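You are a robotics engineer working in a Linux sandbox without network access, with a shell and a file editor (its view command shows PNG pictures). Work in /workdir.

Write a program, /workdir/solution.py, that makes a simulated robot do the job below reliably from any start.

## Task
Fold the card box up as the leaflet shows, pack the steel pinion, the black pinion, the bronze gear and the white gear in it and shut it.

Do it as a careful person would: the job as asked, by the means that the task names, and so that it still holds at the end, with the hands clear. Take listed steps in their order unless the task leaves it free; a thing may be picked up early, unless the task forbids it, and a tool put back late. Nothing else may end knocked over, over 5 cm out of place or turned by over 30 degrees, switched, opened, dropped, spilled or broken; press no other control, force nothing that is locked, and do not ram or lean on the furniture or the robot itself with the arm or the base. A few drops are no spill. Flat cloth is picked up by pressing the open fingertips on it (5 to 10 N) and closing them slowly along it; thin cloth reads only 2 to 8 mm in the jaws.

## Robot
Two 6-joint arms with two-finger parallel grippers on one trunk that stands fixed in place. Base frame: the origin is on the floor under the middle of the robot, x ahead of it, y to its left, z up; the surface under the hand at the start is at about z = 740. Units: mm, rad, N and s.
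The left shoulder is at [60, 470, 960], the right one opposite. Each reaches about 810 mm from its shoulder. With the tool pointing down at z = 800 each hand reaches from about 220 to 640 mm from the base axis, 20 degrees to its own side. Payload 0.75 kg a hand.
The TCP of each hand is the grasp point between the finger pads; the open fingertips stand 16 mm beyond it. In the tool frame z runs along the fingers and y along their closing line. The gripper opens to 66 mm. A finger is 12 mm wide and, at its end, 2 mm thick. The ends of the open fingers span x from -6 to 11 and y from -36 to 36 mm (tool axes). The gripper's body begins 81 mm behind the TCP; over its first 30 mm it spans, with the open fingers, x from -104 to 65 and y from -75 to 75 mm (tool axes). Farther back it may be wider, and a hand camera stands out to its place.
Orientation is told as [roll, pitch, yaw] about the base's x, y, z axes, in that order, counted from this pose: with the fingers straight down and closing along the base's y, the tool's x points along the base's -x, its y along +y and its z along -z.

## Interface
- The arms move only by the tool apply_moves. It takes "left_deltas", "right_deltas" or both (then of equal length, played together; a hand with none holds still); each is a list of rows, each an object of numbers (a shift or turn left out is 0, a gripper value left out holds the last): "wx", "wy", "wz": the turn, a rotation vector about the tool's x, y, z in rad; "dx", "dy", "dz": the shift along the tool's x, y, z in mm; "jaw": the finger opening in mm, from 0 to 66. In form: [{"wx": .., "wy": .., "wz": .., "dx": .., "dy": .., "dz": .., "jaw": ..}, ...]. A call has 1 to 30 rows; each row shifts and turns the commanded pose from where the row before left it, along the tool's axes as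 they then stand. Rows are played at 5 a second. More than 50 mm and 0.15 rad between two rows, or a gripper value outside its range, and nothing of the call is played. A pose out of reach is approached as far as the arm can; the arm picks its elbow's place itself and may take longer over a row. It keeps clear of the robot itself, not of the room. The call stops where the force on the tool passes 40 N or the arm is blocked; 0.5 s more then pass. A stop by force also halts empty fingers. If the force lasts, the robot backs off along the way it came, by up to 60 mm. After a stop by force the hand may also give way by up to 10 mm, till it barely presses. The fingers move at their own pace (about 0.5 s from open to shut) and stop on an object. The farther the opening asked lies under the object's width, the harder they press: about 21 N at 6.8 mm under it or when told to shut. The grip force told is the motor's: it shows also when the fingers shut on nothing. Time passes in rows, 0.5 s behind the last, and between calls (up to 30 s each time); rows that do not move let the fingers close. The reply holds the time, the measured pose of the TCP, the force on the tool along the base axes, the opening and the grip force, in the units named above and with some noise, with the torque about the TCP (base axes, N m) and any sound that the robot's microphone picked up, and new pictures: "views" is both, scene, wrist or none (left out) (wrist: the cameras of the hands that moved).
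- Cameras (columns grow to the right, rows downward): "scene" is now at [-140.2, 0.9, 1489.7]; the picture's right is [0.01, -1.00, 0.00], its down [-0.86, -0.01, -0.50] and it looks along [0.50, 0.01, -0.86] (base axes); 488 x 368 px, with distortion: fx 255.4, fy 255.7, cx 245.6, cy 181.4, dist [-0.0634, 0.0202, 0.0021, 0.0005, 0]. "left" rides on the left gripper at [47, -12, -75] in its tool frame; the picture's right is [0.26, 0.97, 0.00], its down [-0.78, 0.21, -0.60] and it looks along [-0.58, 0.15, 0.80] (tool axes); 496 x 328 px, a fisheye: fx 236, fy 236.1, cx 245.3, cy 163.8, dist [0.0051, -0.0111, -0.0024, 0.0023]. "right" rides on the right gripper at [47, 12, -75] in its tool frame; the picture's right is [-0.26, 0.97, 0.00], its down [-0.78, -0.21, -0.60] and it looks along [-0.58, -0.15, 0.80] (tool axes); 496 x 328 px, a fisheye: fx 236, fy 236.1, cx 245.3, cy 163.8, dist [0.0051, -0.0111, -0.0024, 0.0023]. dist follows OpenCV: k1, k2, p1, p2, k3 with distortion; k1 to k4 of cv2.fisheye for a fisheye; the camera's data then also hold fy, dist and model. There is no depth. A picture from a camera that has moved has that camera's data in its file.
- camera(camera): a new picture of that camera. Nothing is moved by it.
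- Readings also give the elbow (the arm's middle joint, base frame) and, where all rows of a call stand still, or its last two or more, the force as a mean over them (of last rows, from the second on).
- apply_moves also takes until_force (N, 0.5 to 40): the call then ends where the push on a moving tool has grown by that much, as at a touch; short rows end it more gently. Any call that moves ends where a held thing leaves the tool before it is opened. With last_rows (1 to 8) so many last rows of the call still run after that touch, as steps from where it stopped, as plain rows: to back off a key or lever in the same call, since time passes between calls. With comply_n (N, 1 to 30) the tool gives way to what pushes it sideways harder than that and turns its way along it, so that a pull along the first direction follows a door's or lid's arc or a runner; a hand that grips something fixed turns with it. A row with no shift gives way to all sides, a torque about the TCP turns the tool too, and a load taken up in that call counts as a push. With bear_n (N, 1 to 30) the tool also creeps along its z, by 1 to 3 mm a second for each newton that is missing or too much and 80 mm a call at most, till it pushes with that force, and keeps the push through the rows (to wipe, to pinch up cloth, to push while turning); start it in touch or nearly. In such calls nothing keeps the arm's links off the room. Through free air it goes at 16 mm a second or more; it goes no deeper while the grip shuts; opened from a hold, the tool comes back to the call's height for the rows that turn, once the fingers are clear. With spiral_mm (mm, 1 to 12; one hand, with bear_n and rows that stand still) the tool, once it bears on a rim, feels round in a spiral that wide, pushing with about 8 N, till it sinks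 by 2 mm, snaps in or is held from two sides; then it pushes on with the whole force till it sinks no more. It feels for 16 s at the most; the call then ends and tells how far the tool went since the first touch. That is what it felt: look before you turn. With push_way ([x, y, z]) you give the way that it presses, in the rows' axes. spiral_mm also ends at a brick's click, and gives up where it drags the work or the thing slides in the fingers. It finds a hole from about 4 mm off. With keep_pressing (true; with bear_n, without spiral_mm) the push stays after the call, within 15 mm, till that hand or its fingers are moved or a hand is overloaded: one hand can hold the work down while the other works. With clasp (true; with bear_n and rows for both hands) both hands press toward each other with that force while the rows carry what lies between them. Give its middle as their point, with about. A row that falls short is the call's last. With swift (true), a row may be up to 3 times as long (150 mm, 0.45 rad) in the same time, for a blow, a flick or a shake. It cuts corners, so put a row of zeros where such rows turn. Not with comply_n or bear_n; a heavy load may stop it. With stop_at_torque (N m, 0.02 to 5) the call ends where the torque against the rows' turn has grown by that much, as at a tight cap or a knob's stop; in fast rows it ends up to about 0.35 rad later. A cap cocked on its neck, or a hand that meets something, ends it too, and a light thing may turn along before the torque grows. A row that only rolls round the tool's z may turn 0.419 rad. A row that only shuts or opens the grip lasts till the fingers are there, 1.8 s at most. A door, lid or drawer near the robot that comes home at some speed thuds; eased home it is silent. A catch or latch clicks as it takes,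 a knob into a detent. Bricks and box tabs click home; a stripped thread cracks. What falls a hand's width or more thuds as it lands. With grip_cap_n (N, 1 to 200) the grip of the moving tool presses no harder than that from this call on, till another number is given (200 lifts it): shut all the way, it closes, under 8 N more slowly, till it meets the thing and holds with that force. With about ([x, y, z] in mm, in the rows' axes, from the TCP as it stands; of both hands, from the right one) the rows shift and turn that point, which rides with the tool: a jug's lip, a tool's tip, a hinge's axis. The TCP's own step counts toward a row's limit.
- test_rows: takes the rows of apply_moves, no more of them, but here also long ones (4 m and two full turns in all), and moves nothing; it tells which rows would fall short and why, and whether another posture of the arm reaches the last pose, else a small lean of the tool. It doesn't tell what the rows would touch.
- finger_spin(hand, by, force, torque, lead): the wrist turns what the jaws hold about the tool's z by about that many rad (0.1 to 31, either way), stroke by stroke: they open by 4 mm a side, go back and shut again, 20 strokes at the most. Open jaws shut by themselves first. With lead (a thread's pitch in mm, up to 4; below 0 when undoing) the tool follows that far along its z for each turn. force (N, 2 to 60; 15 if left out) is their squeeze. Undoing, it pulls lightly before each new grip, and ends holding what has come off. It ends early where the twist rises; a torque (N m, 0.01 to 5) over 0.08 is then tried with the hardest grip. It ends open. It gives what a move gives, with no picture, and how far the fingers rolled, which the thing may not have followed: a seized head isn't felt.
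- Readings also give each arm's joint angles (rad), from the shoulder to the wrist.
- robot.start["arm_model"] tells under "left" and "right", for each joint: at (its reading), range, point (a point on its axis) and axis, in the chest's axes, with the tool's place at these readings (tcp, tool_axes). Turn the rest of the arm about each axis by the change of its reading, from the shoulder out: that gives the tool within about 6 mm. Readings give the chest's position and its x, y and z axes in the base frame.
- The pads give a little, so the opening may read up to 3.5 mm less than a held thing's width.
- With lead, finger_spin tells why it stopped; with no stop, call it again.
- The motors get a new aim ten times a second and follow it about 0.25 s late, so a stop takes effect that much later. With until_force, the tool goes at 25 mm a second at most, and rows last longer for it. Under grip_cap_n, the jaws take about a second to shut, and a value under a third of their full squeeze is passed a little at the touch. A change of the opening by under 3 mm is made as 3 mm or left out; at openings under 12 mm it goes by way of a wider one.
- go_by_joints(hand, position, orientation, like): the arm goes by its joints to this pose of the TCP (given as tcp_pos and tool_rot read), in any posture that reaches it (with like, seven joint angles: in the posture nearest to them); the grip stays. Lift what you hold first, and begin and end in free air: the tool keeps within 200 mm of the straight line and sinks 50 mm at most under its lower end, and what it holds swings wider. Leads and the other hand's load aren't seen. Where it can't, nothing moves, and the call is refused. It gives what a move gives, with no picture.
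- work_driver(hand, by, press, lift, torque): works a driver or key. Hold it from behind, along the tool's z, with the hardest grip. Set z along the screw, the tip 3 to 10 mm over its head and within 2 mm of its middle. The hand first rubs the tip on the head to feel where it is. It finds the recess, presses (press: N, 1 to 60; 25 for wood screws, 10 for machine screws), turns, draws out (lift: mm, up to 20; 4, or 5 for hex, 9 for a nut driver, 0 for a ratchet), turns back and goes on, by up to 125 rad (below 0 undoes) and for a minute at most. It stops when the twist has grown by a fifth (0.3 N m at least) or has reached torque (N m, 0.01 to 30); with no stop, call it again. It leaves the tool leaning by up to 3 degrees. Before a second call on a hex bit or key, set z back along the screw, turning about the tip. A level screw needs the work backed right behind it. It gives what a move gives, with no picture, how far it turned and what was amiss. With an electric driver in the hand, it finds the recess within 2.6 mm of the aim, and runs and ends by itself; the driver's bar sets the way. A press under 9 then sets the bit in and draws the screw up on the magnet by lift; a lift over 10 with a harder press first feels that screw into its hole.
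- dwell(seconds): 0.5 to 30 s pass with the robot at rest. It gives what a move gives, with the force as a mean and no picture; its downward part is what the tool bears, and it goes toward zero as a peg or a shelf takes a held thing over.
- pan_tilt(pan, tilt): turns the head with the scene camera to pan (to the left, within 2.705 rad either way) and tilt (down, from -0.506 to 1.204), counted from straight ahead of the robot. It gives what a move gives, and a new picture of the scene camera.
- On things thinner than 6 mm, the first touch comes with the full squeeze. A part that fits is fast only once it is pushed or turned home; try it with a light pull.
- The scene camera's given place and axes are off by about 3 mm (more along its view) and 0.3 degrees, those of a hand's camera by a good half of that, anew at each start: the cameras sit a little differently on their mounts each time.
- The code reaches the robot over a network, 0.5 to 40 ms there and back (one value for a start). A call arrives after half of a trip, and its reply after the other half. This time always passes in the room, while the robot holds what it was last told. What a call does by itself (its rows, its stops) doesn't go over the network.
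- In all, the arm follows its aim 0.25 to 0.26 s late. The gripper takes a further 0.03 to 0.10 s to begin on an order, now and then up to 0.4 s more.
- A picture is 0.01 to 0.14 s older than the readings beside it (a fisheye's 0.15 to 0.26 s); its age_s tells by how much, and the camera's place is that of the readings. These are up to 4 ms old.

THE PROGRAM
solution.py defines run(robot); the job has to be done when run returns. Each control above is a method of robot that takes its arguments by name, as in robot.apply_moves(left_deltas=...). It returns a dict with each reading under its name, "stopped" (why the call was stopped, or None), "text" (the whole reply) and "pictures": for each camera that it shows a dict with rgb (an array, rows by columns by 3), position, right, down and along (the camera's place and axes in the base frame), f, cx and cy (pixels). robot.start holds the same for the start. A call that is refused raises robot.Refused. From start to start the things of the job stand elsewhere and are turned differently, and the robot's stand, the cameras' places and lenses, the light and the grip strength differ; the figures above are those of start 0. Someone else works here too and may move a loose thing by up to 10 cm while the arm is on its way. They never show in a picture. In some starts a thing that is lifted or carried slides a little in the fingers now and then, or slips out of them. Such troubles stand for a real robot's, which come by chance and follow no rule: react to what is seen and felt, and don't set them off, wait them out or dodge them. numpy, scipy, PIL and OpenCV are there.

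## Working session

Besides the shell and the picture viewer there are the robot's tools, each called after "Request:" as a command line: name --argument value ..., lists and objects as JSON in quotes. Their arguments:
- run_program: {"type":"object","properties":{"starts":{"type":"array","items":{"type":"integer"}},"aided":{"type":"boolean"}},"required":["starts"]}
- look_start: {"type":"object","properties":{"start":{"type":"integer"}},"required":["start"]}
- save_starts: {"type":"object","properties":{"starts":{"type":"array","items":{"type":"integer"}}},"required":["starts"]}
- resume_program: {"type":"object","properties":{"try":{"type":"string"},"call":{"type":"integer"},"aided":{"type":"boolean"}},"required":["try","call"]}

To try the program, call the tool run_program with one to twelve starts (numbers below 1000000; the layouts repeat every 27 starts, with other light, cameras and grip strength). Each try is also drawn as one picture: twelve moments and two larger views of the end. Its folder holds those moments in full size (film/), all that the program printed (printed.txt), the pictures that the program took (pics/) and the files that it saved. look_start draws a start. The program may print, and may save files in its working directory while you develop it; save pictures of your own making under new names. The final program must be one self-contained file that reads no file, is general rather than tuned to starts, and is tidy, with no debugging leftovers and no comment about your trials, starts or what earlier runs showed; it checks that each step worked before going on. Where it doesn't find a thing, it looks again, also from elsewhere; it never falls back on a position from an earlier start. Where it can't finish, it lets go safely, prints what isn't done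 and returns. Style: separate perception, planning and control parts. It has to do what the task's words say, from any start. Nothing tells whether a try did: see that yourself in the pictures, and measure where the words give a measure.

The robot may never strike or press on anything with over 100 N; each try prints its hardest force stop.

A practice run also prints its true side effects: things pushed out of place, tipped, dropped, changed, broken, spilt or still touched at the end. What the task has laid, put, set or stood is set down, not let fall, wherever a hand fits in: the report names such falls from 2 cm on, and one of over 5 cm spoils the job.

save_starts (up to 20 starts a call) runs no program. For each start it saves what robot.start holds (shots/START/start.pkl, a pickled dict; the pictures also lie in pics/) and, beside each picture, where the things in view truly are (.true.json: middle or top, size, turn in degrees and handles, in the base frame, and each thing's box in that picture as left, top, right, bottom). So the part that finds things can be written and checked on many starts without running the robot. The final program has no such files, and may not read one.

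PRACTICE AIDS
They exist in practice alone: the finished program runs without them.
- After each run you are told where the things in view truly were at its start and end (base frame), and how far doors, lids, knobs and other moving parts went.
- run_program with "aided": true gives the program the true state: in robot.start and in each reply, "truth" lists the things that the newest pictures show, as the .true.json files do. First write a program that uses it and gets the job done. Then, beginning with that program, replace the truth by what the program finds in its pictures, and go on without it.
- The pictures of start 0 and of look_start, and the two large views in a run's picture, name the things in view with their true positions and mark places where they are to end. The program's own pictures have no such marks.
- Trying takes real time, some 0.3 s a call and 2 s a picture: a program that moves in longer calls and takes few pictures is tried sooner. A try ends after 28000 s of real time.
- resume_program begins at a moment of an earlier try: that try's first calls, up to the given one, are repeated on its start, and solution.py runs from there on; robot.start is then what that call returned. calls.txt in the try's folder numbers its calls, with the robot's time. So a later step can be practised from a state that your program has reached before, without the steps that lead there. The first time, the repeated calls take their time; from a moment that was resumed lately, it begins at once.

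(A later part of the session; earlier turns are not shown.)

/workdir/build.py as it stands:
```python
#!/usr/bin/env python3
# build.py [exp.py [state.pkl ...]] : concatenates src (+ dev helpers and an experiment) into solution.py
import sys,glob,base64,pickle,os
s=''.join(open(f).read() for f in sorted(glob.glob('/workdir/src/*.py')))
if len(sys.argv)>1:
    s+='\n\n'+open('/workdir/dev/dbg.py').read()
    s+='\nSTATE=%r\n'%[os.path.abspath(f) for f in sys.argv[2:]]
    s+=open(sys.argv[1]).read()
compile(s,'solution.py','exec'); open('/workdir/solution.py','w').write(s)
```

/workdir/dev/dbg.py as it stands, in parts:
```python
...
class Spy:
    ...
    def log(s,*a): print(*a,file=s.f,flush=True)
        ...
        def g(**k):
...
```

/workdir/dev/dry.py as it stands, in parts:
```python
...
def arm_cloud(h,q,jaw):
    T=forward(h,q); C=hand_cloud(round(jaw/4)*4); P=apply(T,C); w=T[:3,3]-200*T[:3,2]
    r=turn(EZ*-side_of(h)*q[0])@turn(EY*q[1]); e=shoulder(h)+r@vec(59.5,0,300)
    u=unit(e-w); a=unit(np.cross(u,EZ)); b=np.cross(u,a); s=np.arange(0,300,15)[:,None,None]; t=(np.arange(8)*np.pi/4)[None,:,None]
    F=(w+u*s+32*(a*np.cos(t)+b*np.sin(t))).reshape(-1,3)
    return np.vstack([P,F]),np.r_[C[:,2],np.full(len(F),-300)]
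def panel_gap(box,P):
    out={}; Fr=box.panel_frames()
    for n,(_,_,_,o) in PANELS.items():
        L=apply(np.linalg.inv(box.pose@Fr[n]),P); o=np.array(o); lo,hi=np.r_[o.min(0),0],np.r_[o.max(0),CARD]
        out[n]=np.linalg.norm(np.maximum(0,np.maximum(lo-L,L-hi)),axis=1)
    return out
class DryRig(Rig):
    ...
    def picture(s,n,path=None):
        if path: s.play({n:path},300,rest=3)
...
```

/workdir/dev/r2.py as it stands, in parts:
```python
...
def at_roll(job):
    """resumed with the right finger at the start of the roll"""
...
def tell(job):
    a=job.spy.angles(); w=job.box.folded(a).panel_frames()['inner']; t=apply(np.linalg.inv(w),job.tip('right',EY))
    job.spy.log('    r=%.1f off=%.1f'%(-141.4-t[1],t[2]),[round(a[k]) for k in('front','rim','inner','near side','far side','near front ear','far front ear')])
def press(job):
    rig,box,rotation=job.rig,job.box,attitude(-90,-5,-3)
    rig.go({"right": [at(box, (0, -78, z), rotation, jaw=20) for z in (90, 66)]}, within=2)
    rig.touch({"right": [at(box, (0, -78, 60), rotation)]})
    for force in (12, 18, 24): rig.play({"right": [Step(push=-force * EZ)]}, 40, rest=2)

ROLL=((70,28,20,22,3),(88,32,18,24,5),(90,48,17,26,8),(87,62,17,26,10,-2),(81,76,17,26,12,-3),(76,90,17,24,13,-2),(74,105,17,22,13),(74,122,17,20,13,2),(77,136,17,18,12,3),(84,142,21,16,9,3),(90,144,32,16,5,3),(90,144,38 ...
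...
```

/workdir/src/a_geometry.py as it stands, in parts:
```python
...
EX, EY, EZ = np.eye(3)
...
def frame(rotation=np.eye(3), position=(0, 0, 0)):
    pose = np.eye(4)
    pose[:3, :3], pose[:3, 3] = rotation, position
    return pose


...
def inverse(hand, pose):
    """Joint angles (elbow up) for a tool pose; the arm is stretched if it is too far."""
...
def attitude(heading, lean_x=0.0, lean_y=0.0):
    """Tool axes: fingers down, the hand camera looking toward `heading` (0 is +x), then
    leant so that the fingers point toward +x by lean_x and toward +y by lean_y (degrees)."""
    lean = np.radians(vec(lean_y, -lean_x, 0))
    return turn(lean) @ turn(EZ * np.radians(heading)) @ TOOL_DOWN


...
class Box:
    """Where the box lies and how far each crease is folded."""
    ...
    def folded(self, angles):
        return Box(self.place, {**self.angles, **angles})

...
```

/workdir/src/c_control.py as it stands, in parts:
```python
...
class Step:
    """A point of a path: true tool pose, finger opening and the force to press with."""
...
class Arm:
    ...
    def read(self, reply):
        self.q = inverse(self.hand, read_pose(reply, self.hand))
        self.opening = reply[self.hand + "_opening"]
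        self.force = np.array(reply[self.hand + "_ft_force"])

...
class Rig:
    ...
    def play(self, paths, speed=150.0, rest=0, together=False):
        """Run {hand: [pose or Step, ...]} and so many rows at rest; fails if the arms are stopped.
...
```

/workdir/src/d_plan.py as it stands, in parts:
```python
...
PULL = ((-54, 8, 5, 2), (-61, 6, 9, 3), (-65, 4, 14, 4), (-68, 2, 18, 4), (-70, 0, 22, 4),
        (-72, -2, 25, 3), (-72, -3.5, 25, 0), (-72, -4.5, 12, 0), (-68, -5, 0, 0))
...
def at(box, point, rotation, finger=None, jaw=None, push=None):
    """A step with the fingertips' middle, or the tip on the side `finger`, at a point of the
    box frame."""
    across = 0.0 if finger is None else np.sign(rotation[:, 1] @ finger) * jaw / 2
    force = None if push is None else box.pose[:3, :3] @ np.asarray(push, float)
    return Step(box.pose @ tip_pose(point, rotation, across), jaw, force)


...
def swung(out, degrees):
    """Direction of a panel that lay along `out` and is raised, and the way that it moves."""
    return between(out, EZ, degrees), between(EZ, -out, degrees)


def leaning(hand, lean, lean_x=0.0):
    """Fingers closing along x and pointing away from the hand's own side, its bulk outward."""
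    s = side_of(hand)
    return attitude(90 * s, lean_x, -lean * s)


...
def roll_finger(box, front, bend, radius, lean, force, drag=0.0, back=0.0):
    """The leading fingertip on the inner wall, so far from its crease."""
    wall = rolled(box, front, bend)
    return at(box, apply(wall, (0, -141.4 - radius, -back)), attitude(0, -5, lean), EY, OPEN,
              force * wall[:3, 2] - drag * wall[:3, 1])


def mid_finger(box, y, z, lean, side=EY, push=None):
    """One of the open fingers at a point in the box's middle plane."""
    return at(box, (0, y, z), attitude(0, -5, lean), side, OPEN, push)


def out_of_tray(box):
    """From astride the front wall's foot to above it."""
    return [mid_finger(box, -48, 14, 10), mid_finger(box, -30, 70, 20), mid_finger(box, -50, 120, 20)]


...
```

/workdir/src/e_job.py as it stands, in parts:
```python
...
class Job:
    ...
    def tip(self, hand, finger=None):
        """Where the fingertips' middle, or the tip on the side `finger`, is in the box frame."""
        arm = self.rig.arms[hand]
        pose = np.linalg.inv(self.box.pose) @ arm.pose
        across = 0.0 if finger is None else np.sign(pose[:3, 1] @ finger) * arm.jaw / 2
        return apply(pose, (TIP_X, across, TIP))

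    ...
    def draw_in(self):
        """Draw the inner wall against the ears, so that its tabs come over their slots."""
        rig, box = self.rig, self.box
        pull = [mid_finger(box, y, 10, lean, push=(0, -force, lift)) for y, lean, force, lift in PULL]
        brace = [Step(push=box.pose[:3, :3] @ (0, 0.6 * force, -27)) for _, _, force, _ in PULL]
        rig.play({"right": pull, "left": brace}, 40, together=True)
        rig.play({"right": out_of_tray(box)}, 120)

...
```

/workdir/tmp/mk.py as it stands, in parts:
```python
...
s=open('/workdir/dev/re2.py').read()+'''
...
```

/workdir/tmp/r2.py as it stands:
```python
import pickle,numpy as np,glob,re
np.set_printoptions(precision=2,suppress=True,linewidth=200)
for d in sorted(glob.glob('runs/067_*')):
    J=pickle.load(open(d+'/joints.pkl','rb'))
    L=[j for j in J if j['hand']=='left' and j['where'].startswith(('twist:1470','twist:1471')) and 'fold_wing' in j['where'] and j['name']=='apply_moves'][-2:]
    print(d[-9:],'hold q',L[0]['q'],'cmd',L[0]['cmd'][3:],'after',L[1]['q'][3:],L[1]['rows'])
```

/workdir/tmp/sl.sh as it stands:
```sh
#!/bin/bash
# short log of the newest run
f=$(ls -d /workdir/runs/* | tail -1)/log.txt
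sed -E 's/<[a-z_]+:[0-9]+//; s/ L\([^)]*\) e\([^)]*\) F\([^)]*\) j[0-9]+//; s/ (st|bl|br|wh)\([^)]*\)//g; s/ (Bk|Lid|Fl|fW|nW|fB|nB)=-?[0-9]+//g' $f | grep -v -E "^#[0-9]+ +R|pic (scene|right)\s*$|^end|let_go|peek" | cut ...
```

Request:
resume_program --try "084_start1054" --call 394 --aided true

```text
start 1054: the program ran to its end; ended at 748 s after 20 calls; force stops 0; side effects: sb box is still touched; sb box inner is still touched; picture: runs/091_start1054/film.png
truly, at the start (base frame, mm): card box middle [321.0, 70.0, 741.0], turned 18.0 degrees; steel pinion middle [481.0, 185.0, 749.0], turned -8.0 degrees; card box inside top [321.0, 72.0, 743.0], turned 18.0 degrees; black pinion middle [557.0, 154.0, 749.0], turned 122.0 degrees; bronze gear middle [533.0, 44.0, 749.0], turned -7.0 degrees; white gear middle [500.0, -116.0, 749.0], turned 119.0 degrees; card box inner wall middle [372.0, -90.0, 741.0], turned to -0.0 degrees (shut 90.0, open 0.0); card box wall top middle [363.0, -62.0, 741.0], turned to -0.0 degrees (shut 90.0, open 0.0); card box front wall middle [354.0, -33.0, 741.0], turned to -0.0 degrees (shut 90.0, open 0.0); card box left front ear middle [251.0, -65.0, 741.0], turned to -0.0 degrees (shut 90.0, open 0.0); card box right back ear middle [392.0, 205.0, 741.0], turned to 0.0 degrees (shut 90.0, open 0.0); card box back wall middle [288.0, 173.0, 741.0], turned to -0.0 degrees (shut 90.0, open 0.0); card box right front ear middle [457.0, 0.0, 741.0], turned to -0.0 degrees (shut 90.0, open 0.0); card box right side middle [424.0, 103.0, 741.0], turned to -0.0 degrees (shut 90.0, open 0.0); card box right lid wing middle [349.0, 304.0, 741.0], turned to 0.0 degrees (shut 90.0, open 0.0); card box left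 side middle [218.0, 37.0, 741.0], turned to -0.0 degrees (shut 90.0, open 0.0)
truly, at the end (base frame, mm): card box middle [374.0, 23.0, 741.0], turned 0.0 degrees; steel pinion middle [556.0, 457.0, 749.0], turned -8.0 degrees; card box inside top [374.0, 24.0, 743.0], turned 0.0 degrees; black pinion middle [537.0, 383.0, 749.0], turned 131.0 degrees; bronze gear middle [477.0, 443.0, 749.0], turned -7.0 degrees; card box inner wall middle [375.0, -77.0, 788.0], turned to 95.3 degrees (shut 90.0, open 0.0); card box front wall middle [375.0, -80.0, 758.0], turned to 39.1 degrees (shut 90.0, open 0.0); card box left back ear middle [321.0, 104.0, 768.0], turned to 83.0 degrees (shut 90.0, open 0.0); card box right front ear middle [426.0, -55.0, 768.0], turned to 90.7 degrees (shut 90.0, open 0.0); card box right back ear middle [425.0, 103.0, 768.0], turned to 85.5 degrees (shut 90.0, open 0.0); card box back wall middle [373.0, 131.0, 742.0], turned to 0.3 degrees (shut 90.0, open 0.0); card box left front ear middle [323.0, -56.0, 768.0], turned to 91.0 degrees (shut 90.0, open 0.0); card box left side middle [293.0, 22.0, 768.0], turned to 90.6 degrees (shut 90.0, open 0.0); card box right side middle [455.0, 23.0, 768.0], turned to 90.7 degrees (shut 90.0, open 0.0); card box lid middle [372.0, 234.0, 742.0], turned to -0.4 degrees (shut 90.0, open 0.0); card box left lid wing middle [275.0, 236.0, 742.0], turned to 0.3 degrees (shut 90.0, open 0.0)
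truly, parts that move: card box inner wall turns from 90 (shut) to 0 (open) degrees: -0 at the start, -0 to 116.1 on the way, 95.3 at the end; card box wall top turns from 90 (shut) to 0 (open) degrees: -0 at the start, -0 to 42.1 on the way, 30.1 at the end; card box front wall turns from 90 (shut) to 0 (open) degrees: -0 at the start, -0 to 90.6 on the way, 39.1 at the end; card box left front ear turns from 90 (shut) to 0 (open) degrees: -0 at the start, -0 to 98.2 on the way, 91 at the end; card box right back ear turns from 90 (shut) to 0 (open) degrees: 0 at the start, 0 to 85.5 on the way, 85.5 at the end; card box back wall turns from 90 (shut) to 0 (open) degrees: -0 at the start, -0 to 0.3 on the way, 0.3 at the end; card box right front ear turns from 90 (shut) to 0 (open) degrees: -0 at the start, -0 to 92.7 on the way, 90.7 at the end; card box right side turns from 90 (shut) to 0 (open) degrees: -0 at the start, -0 to 90.7 on the way, 90.7 at the end
DONE
calls 20 pics 1 t 748 real 32 {}
```

```bash
cd /workdir; tmp/sl.sh | tail -n +4
```

```text
    r=11.1 off=-0.6 [90, 23, 47, 84, 88, 91, 91]
    r=10.6 off=-0.7 [90, 24, 52, 84, 88, 90, 90]
    r=10.8 off=1.0 [83, 34, 70, 84, 88, 88, 89]
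    r=10.7 off=1.6 [83, 36, 78, 84, 88, 89, 89]
    r=10.9 off=1.7 [86, 36, 78, 85, 88, 93, 89]
    r=10.8 off=1.9 [89, 35, 78, 85, 88, 97, 90]
    r=16.0 off=1.9 [91, 32, 82, 85, 88, 98, 93]
    r=38.4 off=2.6 [89, 34, 109, 85, 88, 90, 90]
    r=57.4 off=8.3 [89, 29, 111, 85, 88, 90, 90]
#11 draw_in:1652  R(3,-94,10) e(1,2,-3) F(-12,-11,2) j66 box(374,22,1,0) Rim=42 In=116 nS=88 
#12 draw_in:1653  R(1,-76,104) e(0,0,-5) F(9,11,-3) j66 Fr=52 Rim=24 In=69 fF=87 nF=87 
clicks 0
    r=48.3 off=-1.5 [39, 30, 95, 91, 91, 91, 91]
== 20 t748 end
```

```bash
cd /workdir; cat dev/dry.py | head -90
```

```text
# offline kinematic dry run: python3 dev/dry.py [filter] [x y yaw]
import sys,glob,pickle,functools
exec(''.join(open(f).read() for f in sorted(glob.glob('/workdir/src/*.py')))); exec(open('/workdir/dev/dbg.py').read())
DRY=True; STATE=None; hand_cloud=functools.lru_cache(None)(hand_cloud)
ONLY=sys.argv[1] if len(sys.argv)>1 else ''
def arm_cloud(h,q,jaw):
    T=forward(h,q); C=hand_cloud(round(jaw/4)*4); P=apply(T,C); w=T[:3,3]-200*T[:3,2]
    r=turn(EZ*-side_of(h)*q[0])@turn(EY*q[1]); e=shoulder(h)+r@vec(59.5,0,300)
    u=unit(e-w); a=unit(np.cross(u,EZ)); b=np.cross(u,a); s=np.arange(0,300,15)[:,None,None]; t=(np.arange(8)*np.pi/4)[None,:,None]
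    F=(w+u*s+32*(a*np.cos(t)+b*np.sin(t))).reshape(-1,3)
    return np.vstack([P,F]),np.r_[C[:,2],np.full(len(F),-300)]
def panel_gap(box,P):
    out={}; Fr=box.panel_frames()
    for n,(_,_,_,o) in PANELS.items():
        L=apply(np.linalg.inv(box.pose@Fr[n]),P); o=np.array(o); lo,hi=np.r_[o.min(0),0],np.r_[o.max(0),CARD]
        out[n]=np.linalg.norm(np.maximum(0,np.maximum(lo-L,L-hi)),axis=1)
    return out
class DryRig(Rig):
    def __init__(s):
        super().__init__(type('R',(),dict(start=pickle.load(open('/workdir/shots/0/start.pkl','rb')),n=0))()); s.time=0; s.calls=0
        for a in s.arms.values():
            def aim_for(q,push,a=a,f=a.aim_for):
                r=f(q,push); a.q=q.copy(); a.trace=getattr(a,'trace',[])+[q.copy()]; return r
            a.aim_for=aim_for
    def _send(s,rows):
        n=max(len(getattr(s.arms[h],'trace',[])) for h in rows); m=len(next(iter(rows.values()))); s.time+=m/5+0.6; s.calls+=1
        log=[{h:((a.trace[k],rows[h][min(m-1,k*m//n)]['jaw']) if h in rows else (a.q,a.jaw)) for h,a in s.arms.items()} for k in range(n)]
        for h in rows:
            if not all(0<=r['jaw']<=66 for r in rows[h]) or len(rows[h])>30: print('BAD ROWS',len(rows[h]),max(r['jaw'] for r in rows[h]))
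        for a in s.arms.values(): a.trace=[]; a.opening=max(a.jaw,20 if s.gear else 0)
        s.reply=dict(stopped=None,text='')
        f=sys._getframe(1); o=[]
        while f:
            if isinstance(f.f_locals.get('self'),Job) and f.f_code.co_name not in('attempt','do','fold','<lambda>'): o.append('%s:%d'%(f.f_code.co_name,f.f_lineno))
            f=f.f_back
        if o and o[0].startswith(('twist','slide_tray')):
            for h in rows: s.arms[h].opening=max(s.arms[h].opening,3.5)
        if ONLY not in s.job.doing: return
        box=s.job.shown or s.job.box
        hh=pl=tb=999; reach=0; near={}; q4=[9,0]; roll=0; leaf=0
        for row in log:
            C={h:arm_cloud(h,*row[h]) for h in HANDS}
            hh=min(hh,cKDTree(C['left'][0]).query(C['right'][0],distance_upper_bound=60)[0].min())
            for h in rows:
                P,z=C[h]
                pl=min(pl,np.maximum(P[:,0]-165,P[:,2]-845).min()); tb=min(tb,P[z<-30,2].min()-740); q=row[h][0]
                T=forward(h,q); reach=max(reach,stretch(h,T)); q4=[min(q4[0],q[4]),max(q4[1],q[4])]; roll=max(roll,abs(q[3]),abs(q[5])); leaf=max(leaf,(P[:,0]-0.66*(P[:,2]-740))[(P[:,1]>-275)&(P[:,1]<390)].max(initial=0))
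                for n,d in panel_gap(box,P).items():
                    for part,m in (('t',z>-20),('B',z<=-20)):
                        if d[m].min()<(4 if part=='t' else 10): k=h[0]+part+':'+SHORT.get(n,n); near[k]=min(near.get(k,99),d[m].min())
        bad=[t for t,c in (('hands %.0f'%hh,hh<25),('plate %.0f'%pl,pl<15),('table %.0f'%tb,tb<12),('reach %.0f'%reach,reach>585),('q4 %.2f-%.2f'%tuple(q4),q4[0]<.4 or q4[1]>2.1),('roll %.2f'%roll,roll>2.8),('leaflet %.0f'%leaf,leaf>515)) if c]
        if bad or near: print('  ','<'.join(o[:2]),' '.join(bad),'|',' '.join('%s=%.0f'%kv for kv in near.items()))
    gear=False
    def wait(s,t,**k): s.time+=t
    def anchor(s,h): pass
    def turn_head(s,*a): pass
    def picture(s,n,path=None):
        if path: s.play({n:path},300,rest=3)
class DryJob(Job):
    def __init__(s): 
        Job.__init__(s,type('R',(),dict(start=pickle.load(open('/workdir/shots/0/start.pkl','rb'))))()); s.spy=type('S',(),dict(log=lambda *a:0))(); s.rig=DryRig(); s.rig.job=s; s.shown=None
    def attempt(s,name,action,done,*a):
        outer=s.doing; s.doing=name; s.unsure={}; print(name,'t %.0f calls %d'%(s.rig.time,s.rig.calls))
        try: action()
        except Failure as e: print('FAILURE',e)
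        s.shown=s.box.folded(s.unsure); s.let_go(); s.look(s.unsure); s.shown=None; s.doing=outer
    def look(s,unsure=None):
        s.box=s.box.folded(unsure or {})
        if any('side' in n or 'ear' in n for n in unsure or {}): s.inspect((0,70*(1 if s.box.place[1]>0 else -1),0))
        elif max((unsure or {}).get('front',0),(unsure or {}).get('lid',0))>80: s.inspect((60,-80,50),25)
    def clear_gears(s): pass
    def approach(s,p,v=250): s.rig.go(p,v)
if __name__=='__main__':
    J=DryJob(); J.box=Box((float(sys.argv[2]),float(sys.argv[3]),np.radians(float(sys.argv[4]))) if len(sys.argv)>2 else (381,28,0))
    J.doing='survey'; J.rig.go({h:[home(h)] for h in HANDS})
    for h in HANDS:
        for p in survey_poses(h,J.box): J.rig.go({h:[p]},300)
        J.rig.go({h:[home(h)]},300)
    J.fold()
    for g in ((540,400),(500,-420),(540,330),(550,-330)):
        g=vec(*g); find_gears=lambda v,b,eager=False:[g]; J.next_gear=lambda:g; J.rig.gear=True; J.packed=getattr(J,'packed',[])
        J.attempt("packing",J.pack_one,None)
    J.rig.gear=False; J.close(); print('t %.0f calls %d'%(J.rig.time,J.rig.calls))
```

```bash
cd /workdir; python3 dev/dry.py 'front wall' | grep -A14 -E "raising the front|locking" | cut -c1-150 | head -36; cat > tmp/hold.py <<'E'
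import sys; sys.argv=['x','none']; __name__='m'
exec(open('/workdir/dev/dry.py').read())
box=Box((378,36,0),{'near side':90,'far side':90,'near front ear':87,'far front ear':87,'near back ear':87,'far back ear':87,'front':88,'rim':55,'inner':40})
def right_poses():
    way=[roll_finger(box,*s) for s in ROLL]+[mid_finger(box,y,10,l) for y,l,_,_ in PULL]+out_of_tray(box)+[at(box,(0,-78,z),attitude(-90,-5,-3),jaw=20) for z in (90,60)]
    up=[at(box,-81.5*EY+86*swung(-EY,a)[0],attitude(0,-10,np.interp(a,(40,100),(35,24))),-EY,40) for a in (85,95,105)]
    return [[arm_cloud('right',inverse('right',s.pose),s.jaw)[0] for s in w] for w in (way,up)]
R,U=right_poses()
for y in (20,14,10,6,2):
    for lean in (26,22,18):
        P=arm_cloud('left',inverse('left',at(box,(0,y,5),leaning('left',lean)).pose),0)[0]; T=cKDTree(P); g=panel_gap(box,P)
        d=[T.query(r)[0].min() for r in R]
        sw=min(panel_gap(box.folded({'rim':0.58*b,'inner':0.42*b}),P)['inner'].min() for b in range(60,150,10))
        print(y,lean,'ear %.1f'%min(g['near back ear'].min(),g['far back ear'].min()),'hands %.0f@%d raise %.0f inner wall %.0f'%(min(d),np.argmin(d),min(T.query(r)[0].min() for r in U),sw))
E
python3 tmp/hold.py
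```

```text
20 26 ear 0.0 hands 23@20 raise 27 inner wall 44
20 22 ear 3.4 hands 16@20 raise 20 inner wall 37
20 18 ear 8.6 hands 9@20 raise 13 inner wall 30
14 26 ear 3.7 hands 17@20 raise 21 inner wall 39
14 22 ear 8.9 hands 10@20 raise 14 inner wall 32
14 18 ear 13.7 hands 3@20 raise 7 inner wall 25
10 26 ear 7.5 hands 13@20 raise 17 inner wall 36
10 22 ear 12.3 hands 6@20 raise 10 inner wall 29
10 18 ear 17.4 hands 2@20 raise 4 inner wall 22
6 26 ear 10.8 hands 9@20 raise 14 inner wall 32
6 22 ear 16.0 hands 2@20 raise 7 inner wall 26
6 18 ear 21.1 hands 1@11 raise 3 inner wall 20
2 26 ear 14.5 hands 6@20 raise 10 inner wall 29
2 22 ear 19.8 hands 3@20 raise 3 inner wall 23
2 18 ear 24.7 hands 1@17 raise 2 inner wall 17Traceback (most recent call last):
  File "/workdir/dev/dry.py", line 2, in <module>
    import sys,glob,pickle,functools
    magic_check = re.compile('([*?[])')
AttributeError: module 're' has no attribute 'compile' (consider renaming '/workdir/dev/re.py' since it has the same name as the standard library module named 're' and prevents importing that standard library module)
```

```bash
cd /workdir; git mv dev/re.py dev/rebuild.py 2>/dev/null || mv dev/re.py dev/rebuild.py; cat > tmp/hold.py <<'E'
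import sys; sys.argv=['x','none']; __name__='m'
exec(open('/workdir/dev/dry.py').read())
box=Box((378,36,0),{'near side':90,'far side':90,'near front ear':87,'far front ear':87,'near back ear':87,'far back ear':87,'front':88,'rim':55,'inner':40})
ph=dict(up=[at(box,-81.5*EY+86*swung(-EY,a)[0],attitude(0,-10,np.interp(a,(40,100),(35,24))),-EY,40) for a in (85,95,105)],
 roll=[roll_finger(box,*s) for s in ROLL],pull=[mid_finger(box,y,10,l) for y,l,_,_ in PULL],out=out_of_tray(box),press=[at(box,(0,-78,z),attitude(-90,-5,-3),jaw=20) for z in (90,60)])
C={k:[arm_cloud('right',inverse('right',s.pose),s.jaw) for s in w] for k,w in ph.items()}
for y in (20,14,10,6,0):
    for lean in (34,30,26,22):
        P,z=arm_cloud('left',inverse('left',at(box,(0,y,5),leaning('left',lean)).pose),0); T=cKDTree(P); g=panel_gap(box,P)
        o=''
        for k,cs in C.items():
            d=[T.query(c[0]) for c in cs]; i=np.argmin([x[0].min() for x in d]); j=d[i][0].argmin()
            o+=' %s %.0f@%d(L%.0f,R%.0f)'%(k,d[i][0][j],i,z[d[i][1][j]],cs[i][1][j])
        print(y,lean,'ear %.0f'%min(g['near back ear'].min(),g['far back ear'].min()),o)
E
python3 tmp/hold.py
```

```text
20 34 ear 0  up 42@2(L-71,R8) roll 40@11(L-71,R-75) pull 37@8(L-71,R-92) out 42@0(L-71,R-75) press 49@1(L-82,R-71)
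20 30 ear 0  up 35@2(L-71,R8) roll 33@11(L-71,R-75) pull 30@8(L-71,R-92) out 35@0(L-71,R-75) press 42@1(L-82,R-71)
20 26 ear 0  up 27@2(L-71,R8) roll 26@11(L-71,R-75) pull 23@8(L-71,R-92) out 28@0(L-71,R-75) press 35@1(L-92,R-71)
20 22 ear 3  up 20@2(L-71,R8) roll 19@11(L-71,R-75) pull 16@8(L-71,R-83) out 21@0(L-71,R-75) press 28@1(L-92,R-71)
14 34 ear 0  up 36@2(L-71,R8) roll 34@11(L-71,R-75) pull 31@8(L-71,R-92) out 36@0(L-71,R-75) press 44@1(L-82,R-71)
14 30 ear 0  up 29@2(L-71,R8) roll 27@11(L-71,R-75) pull 24@8(L-71,R-92) out 29@0(L-71,R-75) press 37@1(L-92,R-71)
14 26 ear 4  up 21@2(L-71,R8) roll 20@11(L-71,R-75) pull 17@8(L-71,R-92) out 22@0(L-71,R-75) press 30@1(L-92,R-71)
14 22 ear 9  up 14@2(L-71,R8) roll 13@11(L-71,R-75) pull 10@8(L-71,R-83) out 15@0(L-71,R-75) press 23@1(L-92,R-71)
10 34 ear 0  up 32@2(L-71,R8) roll 30@11(L-71,R-75) pull 27@8(L-71,R-92) out 32@0(L-71,R-75) press 41@1(L-82,R-71)
10 30 ear 2  up 25@2(L-71,R8) roll 23@11(L-71,R-75) pull 20@8(L-71,R-92) out 25@0(L-71,R-75) press 34@1(L-92,R-71)
10 26 ear 7  up 17@2(L-71,R8) roll 16@11(L-71,R-75) pull 13@8(L-71,R-92) out 18@0(L-71,R-75) press 26@1(L-92,R-71)
10 22 ear 12  up 10@2(L-71,R8) roll 10@11(L-71,R-75) pull 6@8(L-71,R-83) out 11@0(L-71,R-75) press 20@1(L-92,R-71)
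6 34 ear 1  up 28@2(L-71,R8) roll 26@11(L-71,R-75) pull 23@8(L-71,R-92) out 28@0(L-71,R-75) press 38@1(L-82,R-71)
6 30 ear 6  up 21@2(L-71,R8) roll 19@11(L-71,R-75) pull 16@8(L-71,R-92) out 21@0(L-71,R-75) press 30@1(L-92,R-71)
6 26 ear 11  up 14@2(L-71,R8) roll 12@11(L-71,R-75) pull 9@8(L-71,R-92) out 14@0(L-71,R-75) press 23@1(L-92,R-71)
6 22 ear 16  up 7@2(L-71,R8) roll 7@11(L-71,R-75) pull 2@8(L-71,R-83) out 7@0(L-71,R-75) press 18@1(L-92,R-71)
0 34 ear 5  up 22@2(L-71,R8) roll 20@11(L-71,R-75) pull 17@8(L-71,R-92) out 22@0(L-71,R-75) press 33@1(L-92,R-71)
0 30 ear 11  up 15@2(L-71,R8) roll 13@11(L-71,R-75) pull 10@8(L-71,R-92) out 15@0(L-71,R-75) press 25@1(L-92,R-71)
0 26 ear 16  up 8@2(L-71,R8) roll 7@11(L-71,R-75) pull 4@8(L-71,R-83) out 8@0(L-71,R-75) press 19@1(L-92,R-71)
0 22 ear 22  up 3@2(L-71,R8) roll 3@11(L-82,R-75) pull 2@7(L-71,R-83) out 2@0(L-71,R-75) press 16@1(L-92,R-71)
```

```bash
cd /workdir; cat >> tmp/hold.py <<'E'
E
cat > tmp/hold2.py <<'E'
import sys; sys.argv=['x','none']; __name__='m'
exec(open('/workdir/dev/dry.py').read())
box=Box((378,36,0),{'near side':90,'far side':90,'near front ear':87,'far front ear':87,'near back ear':87,'far back ear':87,'front':88,'rim':55,'inner':40})
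roll=[roll_finger(box,*s) for s in ROLL]; pull=[mid_finger(box,y,10,l) for y,l,_,_ in PULL]
R=[arm_cloud('right',inverse('right',s.pose),s.jaw)[0] for s in roll+pull]
for y,lean in ((20,16),(14,16),(14,20),(12,22)):
    P,z=arm_cloud('left',inverse('left',at(box,(0,y,5),leaning('left',lean)).pose),0); T=cKDTree(P); g=panel_gap(box,P)
    print(y,lean,'ear %.0f'%g['near back ear'].min(),[round(T.query(r)[0].min()) for r in R])
allR=cKDTree(np.vstack(R[7:]+[arm_cloud('right',inverse('right',s.pose),s.jaw)[0] for s in out_of_tray(box)+[at(box,(0,-78,60),attitude(-90,-5,-3),jaw=20)]]))
res=[]
for head,lx,ly,x,y in product((60,75,90,105,120),(-20,-10,0,10,20,30),(14,20,26,32),(-15,0,15),(0,6,12,20)):
    pose=at(box,(x,y,5),attitude(head,lx,-ly)).pose; q=inverse('left',pose)
    if not .4<q[4]<2.05 or abs(q[5])>2.8: continue
    P,z=arm_cloud('left',q,0); low=P[P[:,2]<740+80]; g=panel_gap(box,low)
    ear=min(v.min() for k,v in g.items() if 'ear' in k or 'side' in k)
    if ear<7: continue
    h=allR.query(P,distance_upper_bound=60)[0].min(); res.append((min(ear-8,h-20),head,lx,ly,x,y,round(ear),round(min(h,60))))
for r in sorted(res)[::-1][:14]: print(r[1:])
print([r[1:] for r in sorted(res)[::-1] if r[1]==90 and r[4]==0][:5])
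E
python3 tmp/hold2.py
```

```text
20 16 ear 11 [86, 62, 56, 53, 53, 52, 49, 44, 35, 32, 28, 11, 13, 16, 17, 17, 16, 14, 12, 10, 5]
14 16 ear 16 [80, 56, 50, 47, 47, 46, 43, 38, 29, 26, 22, 5, 7, 10, 11, 11, 10, 9, 6, 4, 2]
14 20 ear 11 [87, 63, 57, 54, 54, 53, 50, 45, 37, 33, 29, 11, 14, 18, 18, 18, 17, 15, 13, 11, 6]
12 22 ear 11 [89, 65, 59, 56, 55, 55, 52, 46, 39, 35, 31, 11, 15, 19, 20, 20, 18, 17, 14, 13, 8]
(120, 0, 32, 0, 6, 10, 15)
(60, -10, 32, -15, 6, 9, 15)
(60, 0, 32, 0, 6, 10, 15)
(105, 0, 32, -15, 0, 7, 14)
(90, 0, 32, 15, 0, 7, 14)
(90, 0, 32, -15, 0, 7, 14)
(90, 0, 32, 0, 0, 8, 14)
(60, 10, 20, 0, 12, 8, 12)
(75, 10, 14, -15, 12, 14, 11)
(60, -10, 26, -15, 12, 10, 11)
(120, 0, 26, 0, 12, 12, 11)
(75, 10, 20, -15, 0, 8, 11)
(60, 0, 26, 0, 12, 12, 11)
(75, -10, 26, 0, 12, 7, 11)
[(90, 0, 32, 0, 0, 8, 14), (90, 0, 26, 0, 6, 11, 9), (90, 10, 20, 0, 12, 11, 4), (90, 0, 20, 0, 12, 13, 4), (90, -10, 20, 0, 12, 11, 4)]
```

```bash
cd /workdir; cat > tmp/mk.py <<'E'
import sys,os
roll,dy,dz,mode=sys.argv[1:5]
s=open('/workdir/dev/re2.py').read()+'''
ROLL=%s
def script(job):
    front,bent=at_roll(job); rig=job.rig
    box=job.box
    rig.play({'left':[at(box,job.tip('left'),leaning('left',13))]},50,rest=1)
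    way = [roll_finger(box, front + 2, max(23, bent), 22, 22, 0)]
    way += [roll_finger(box, *step) for step in ROLL if step[1] > bent]
    for s in way: s.pose=frame(position=(0,%s,%s))@s.pose
    rig.picture('scene'); cuts=%s+[len(way)-2]
    for a,b in zip([0]+cuts,cuts):
        rig.play({"right": way[a:b], "left": [Step(push=box.pose[:3, :3] @ (0, -6, -27))]}, 50); tell(job)
    rig.play({"right": way[-2:], "left": [at(box,job.tip('left'),leaning('left',26))]}, 50,rest=1); tell(job)
    job.draw_in(); press(job); job.spy.log('clicks',rig.clicks); tell(job)
'''%(roll,dy,dz,mode)
open('/workdir/dev/r2.py','w').write(s); os.system('cd /workdir; ./build.py dev/r2.py')
E
python3 tmp/mk.py ROLL 0 0 "[]"
```

```text
(no output)
```

Request:
resume_program --try "084_start1054" --call 394 --aided true

```text
start 1054: the program ran to its end; ended at 748 s after 15 calls; force stops 0; side effects: sb box is still touched; sb box roll is still touched; picture: runs/092_start1054/film.png
truly, at the start (base frame, mm): card box middle [321.0, 70.0, 741.0], turned 18.0 degrees; steel pinion middle [481.0, 185.0, 749.0], turned -8.0 degrees; card box inside top [321.0, 72.0, 743.0], turned 18.0 degrees; black pinion middle [557.0, 154.0, 749.0], turned 122.0 degrees; bronze gear middle [533.0, 44.0, 749.0], turned -7.0 degrees; white gear middle [500.0, -116.0, 749.0], turned 119.0 degrees; card box inner wall middle [372.0, -90.0, 741.0], turned to -0.0 degrees (shut 90.0, open 0.0); card box wall top middle [363.0, -62.0, 741.0], turned to -0.0 degrees (shut 90.0, open 0.0); card box front wall middle [354.0, -33.0, 741.0], turned to -0.0 degrees (shut 90.0, open 0.0); card box left front ear middle [251.0, -65.0, 741.0], turned to -0.0 degrees (shut 90.0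, open 0.0); card box right back ear middle [392.0, 205.0, 741.0], turned to 0.0 degrees (shut 90.0, open 0.0); card box back wall middle [288.0, 173.0, 741.0], turned to -0.0 degrees (shut 90.0, open 0.0); card box right front ear middle [457.0, 0.0, 741.0], turned to -0.0 degrees (shut 90.0, open 0.0); card box right side middle [424.0, 103.0, 741.0], turned to -0.0 degrees (shut 90.0, open 0.0); card box right lid wing middle [349.0, 304.0, 741.0], turned to 0.0 degrees (shut 90.0, open 0.0); card box left side middle [218.0, 37.0, 741.0], turned to -0.0 degrees (shut 90.0, open 0.0)
truly, at the end (base frame, mm): card box middle [376.0, 27.0, 741.0], turned 0.0 degrees; steel pinion middle [556.0, 457.0, 749.0], turned -8.0 degrees; card box inside top [376.0, 29.0, 743.0], turned 0.0 degrees; black pinion middle [537.0, 383.0, 749.0], turned 131.0 degrees; bronze gear middle [477.0, 443.0, 749.0], turned -7.0 degrees; card box wall top middle [376.0, -51.0, 794.0], turned to 93.0 degrees (shut 90.0, open 0.0); card box front wall middle [376.0, -54.0, 768.0], turned to 89.5 degrees (shut 90.0, open 0.0); card box inner wall middle [376.0, -47.0, 768.0], turned to 86.2 degrees (shut 90.0, open 0.0); card box left back ear middle [323.0, 107.0, 768.0], turned to 86.8 degrees (shut 90.0, open 0.0); card box right front ear middle [428.0, -51.0, 768.0], turned to 89.6 degrees (shut 90.0, open 0.0); card box left front ear middle [324.0, -51.0, 768.0], turned to 89.6 degrees (shut 90.0, open 0.0); card box right back ear middle [428.0, 108.0, 768.0], turned to 85.5 degrees (shut 90.0, open 0.0); card box back wall middle [375.0, 136.0, 741.0], turned to 0.2 degrees (shut 90.0, open 0.0); card box left side middle [294.0, 27.0, 768.0], turned to 90.0 degrees (shut 90.0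, open 0.0); card box right side middle [457.0, 28.0, 768.0], turned to 89.9 degrees (shut 90.0, open 0.0); card box lid middle [375.0, 239.0, 742.0], turned to -0.2 degrees (shut 90.0, open 0.0)
truly, parts that move: card box inner wall turns from 90 (shut) to 0 (open) degrees: -0 at the start, -0 to 98.8 on the way, 86.2 at the end; card box wall top turns from 90 (shut) to 0 (open) degrees: -0 at the start, -0 to 97.2 on the way, 93 at the end; card box front wall turns from 90 (shut) to 0 (open) degrees: -0 at the start, -0 to 89.8 on the way, 89.5 at the end; card box left front ear turns from 90 (shut) to 0 (open) degrees: -0 at the start, -0 to 89.6 on the way, 89.6 at the end; card box right back ear turns from 90 (shut) to 0 (open) degrees: 0 at the start, 0 to 85.5 on the way, 85.5 at the end; card box back wall turns from 90 (shut) to 0 (open) degrees: -0 at the start, -0 to 0.2 on the way, 0.2 at the end; card box right front ear turns from 90 (shut) to 0 (open) degrees: -0 at the start, -0 to 89.6 on the way, 89.6 at the end; card box right side turns from 90 (shut) to 0 (open) degrees: -0 at the start, -0 to 90 on the way, 89.9 at the end
DONE
calls 15 pics 1 t 748 real 26 {}
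```

```bash
cd /workdir; tmp/sl.sh | tail -n +3
```

```text
#1   box(376,28,0,0) Fr=49 Rim=1 In=23 fS=89 nS=84 fF=87 nF=87 
    r=32.8 off=2.3 [90, 97, 47, 90, 90, 90, 90]
    r=48.5 off=2.8 [90, 97, 47, 90, 90, 90, 90]
#5 draw_in:1652  R(1,-101,11) e(-1,-1,-2) F(-10,-13,2) j66 Rim=80 In=99 heard: click, click
#6 draw_in:1653  R(-1,-81,104) e(-1,0,-4) F(10,11,-3) j66  
clicks 2
    r=-2.7 off=7.0 [90, 93, 86, 90, 90, 90, 90]
== 15 t748 end
```

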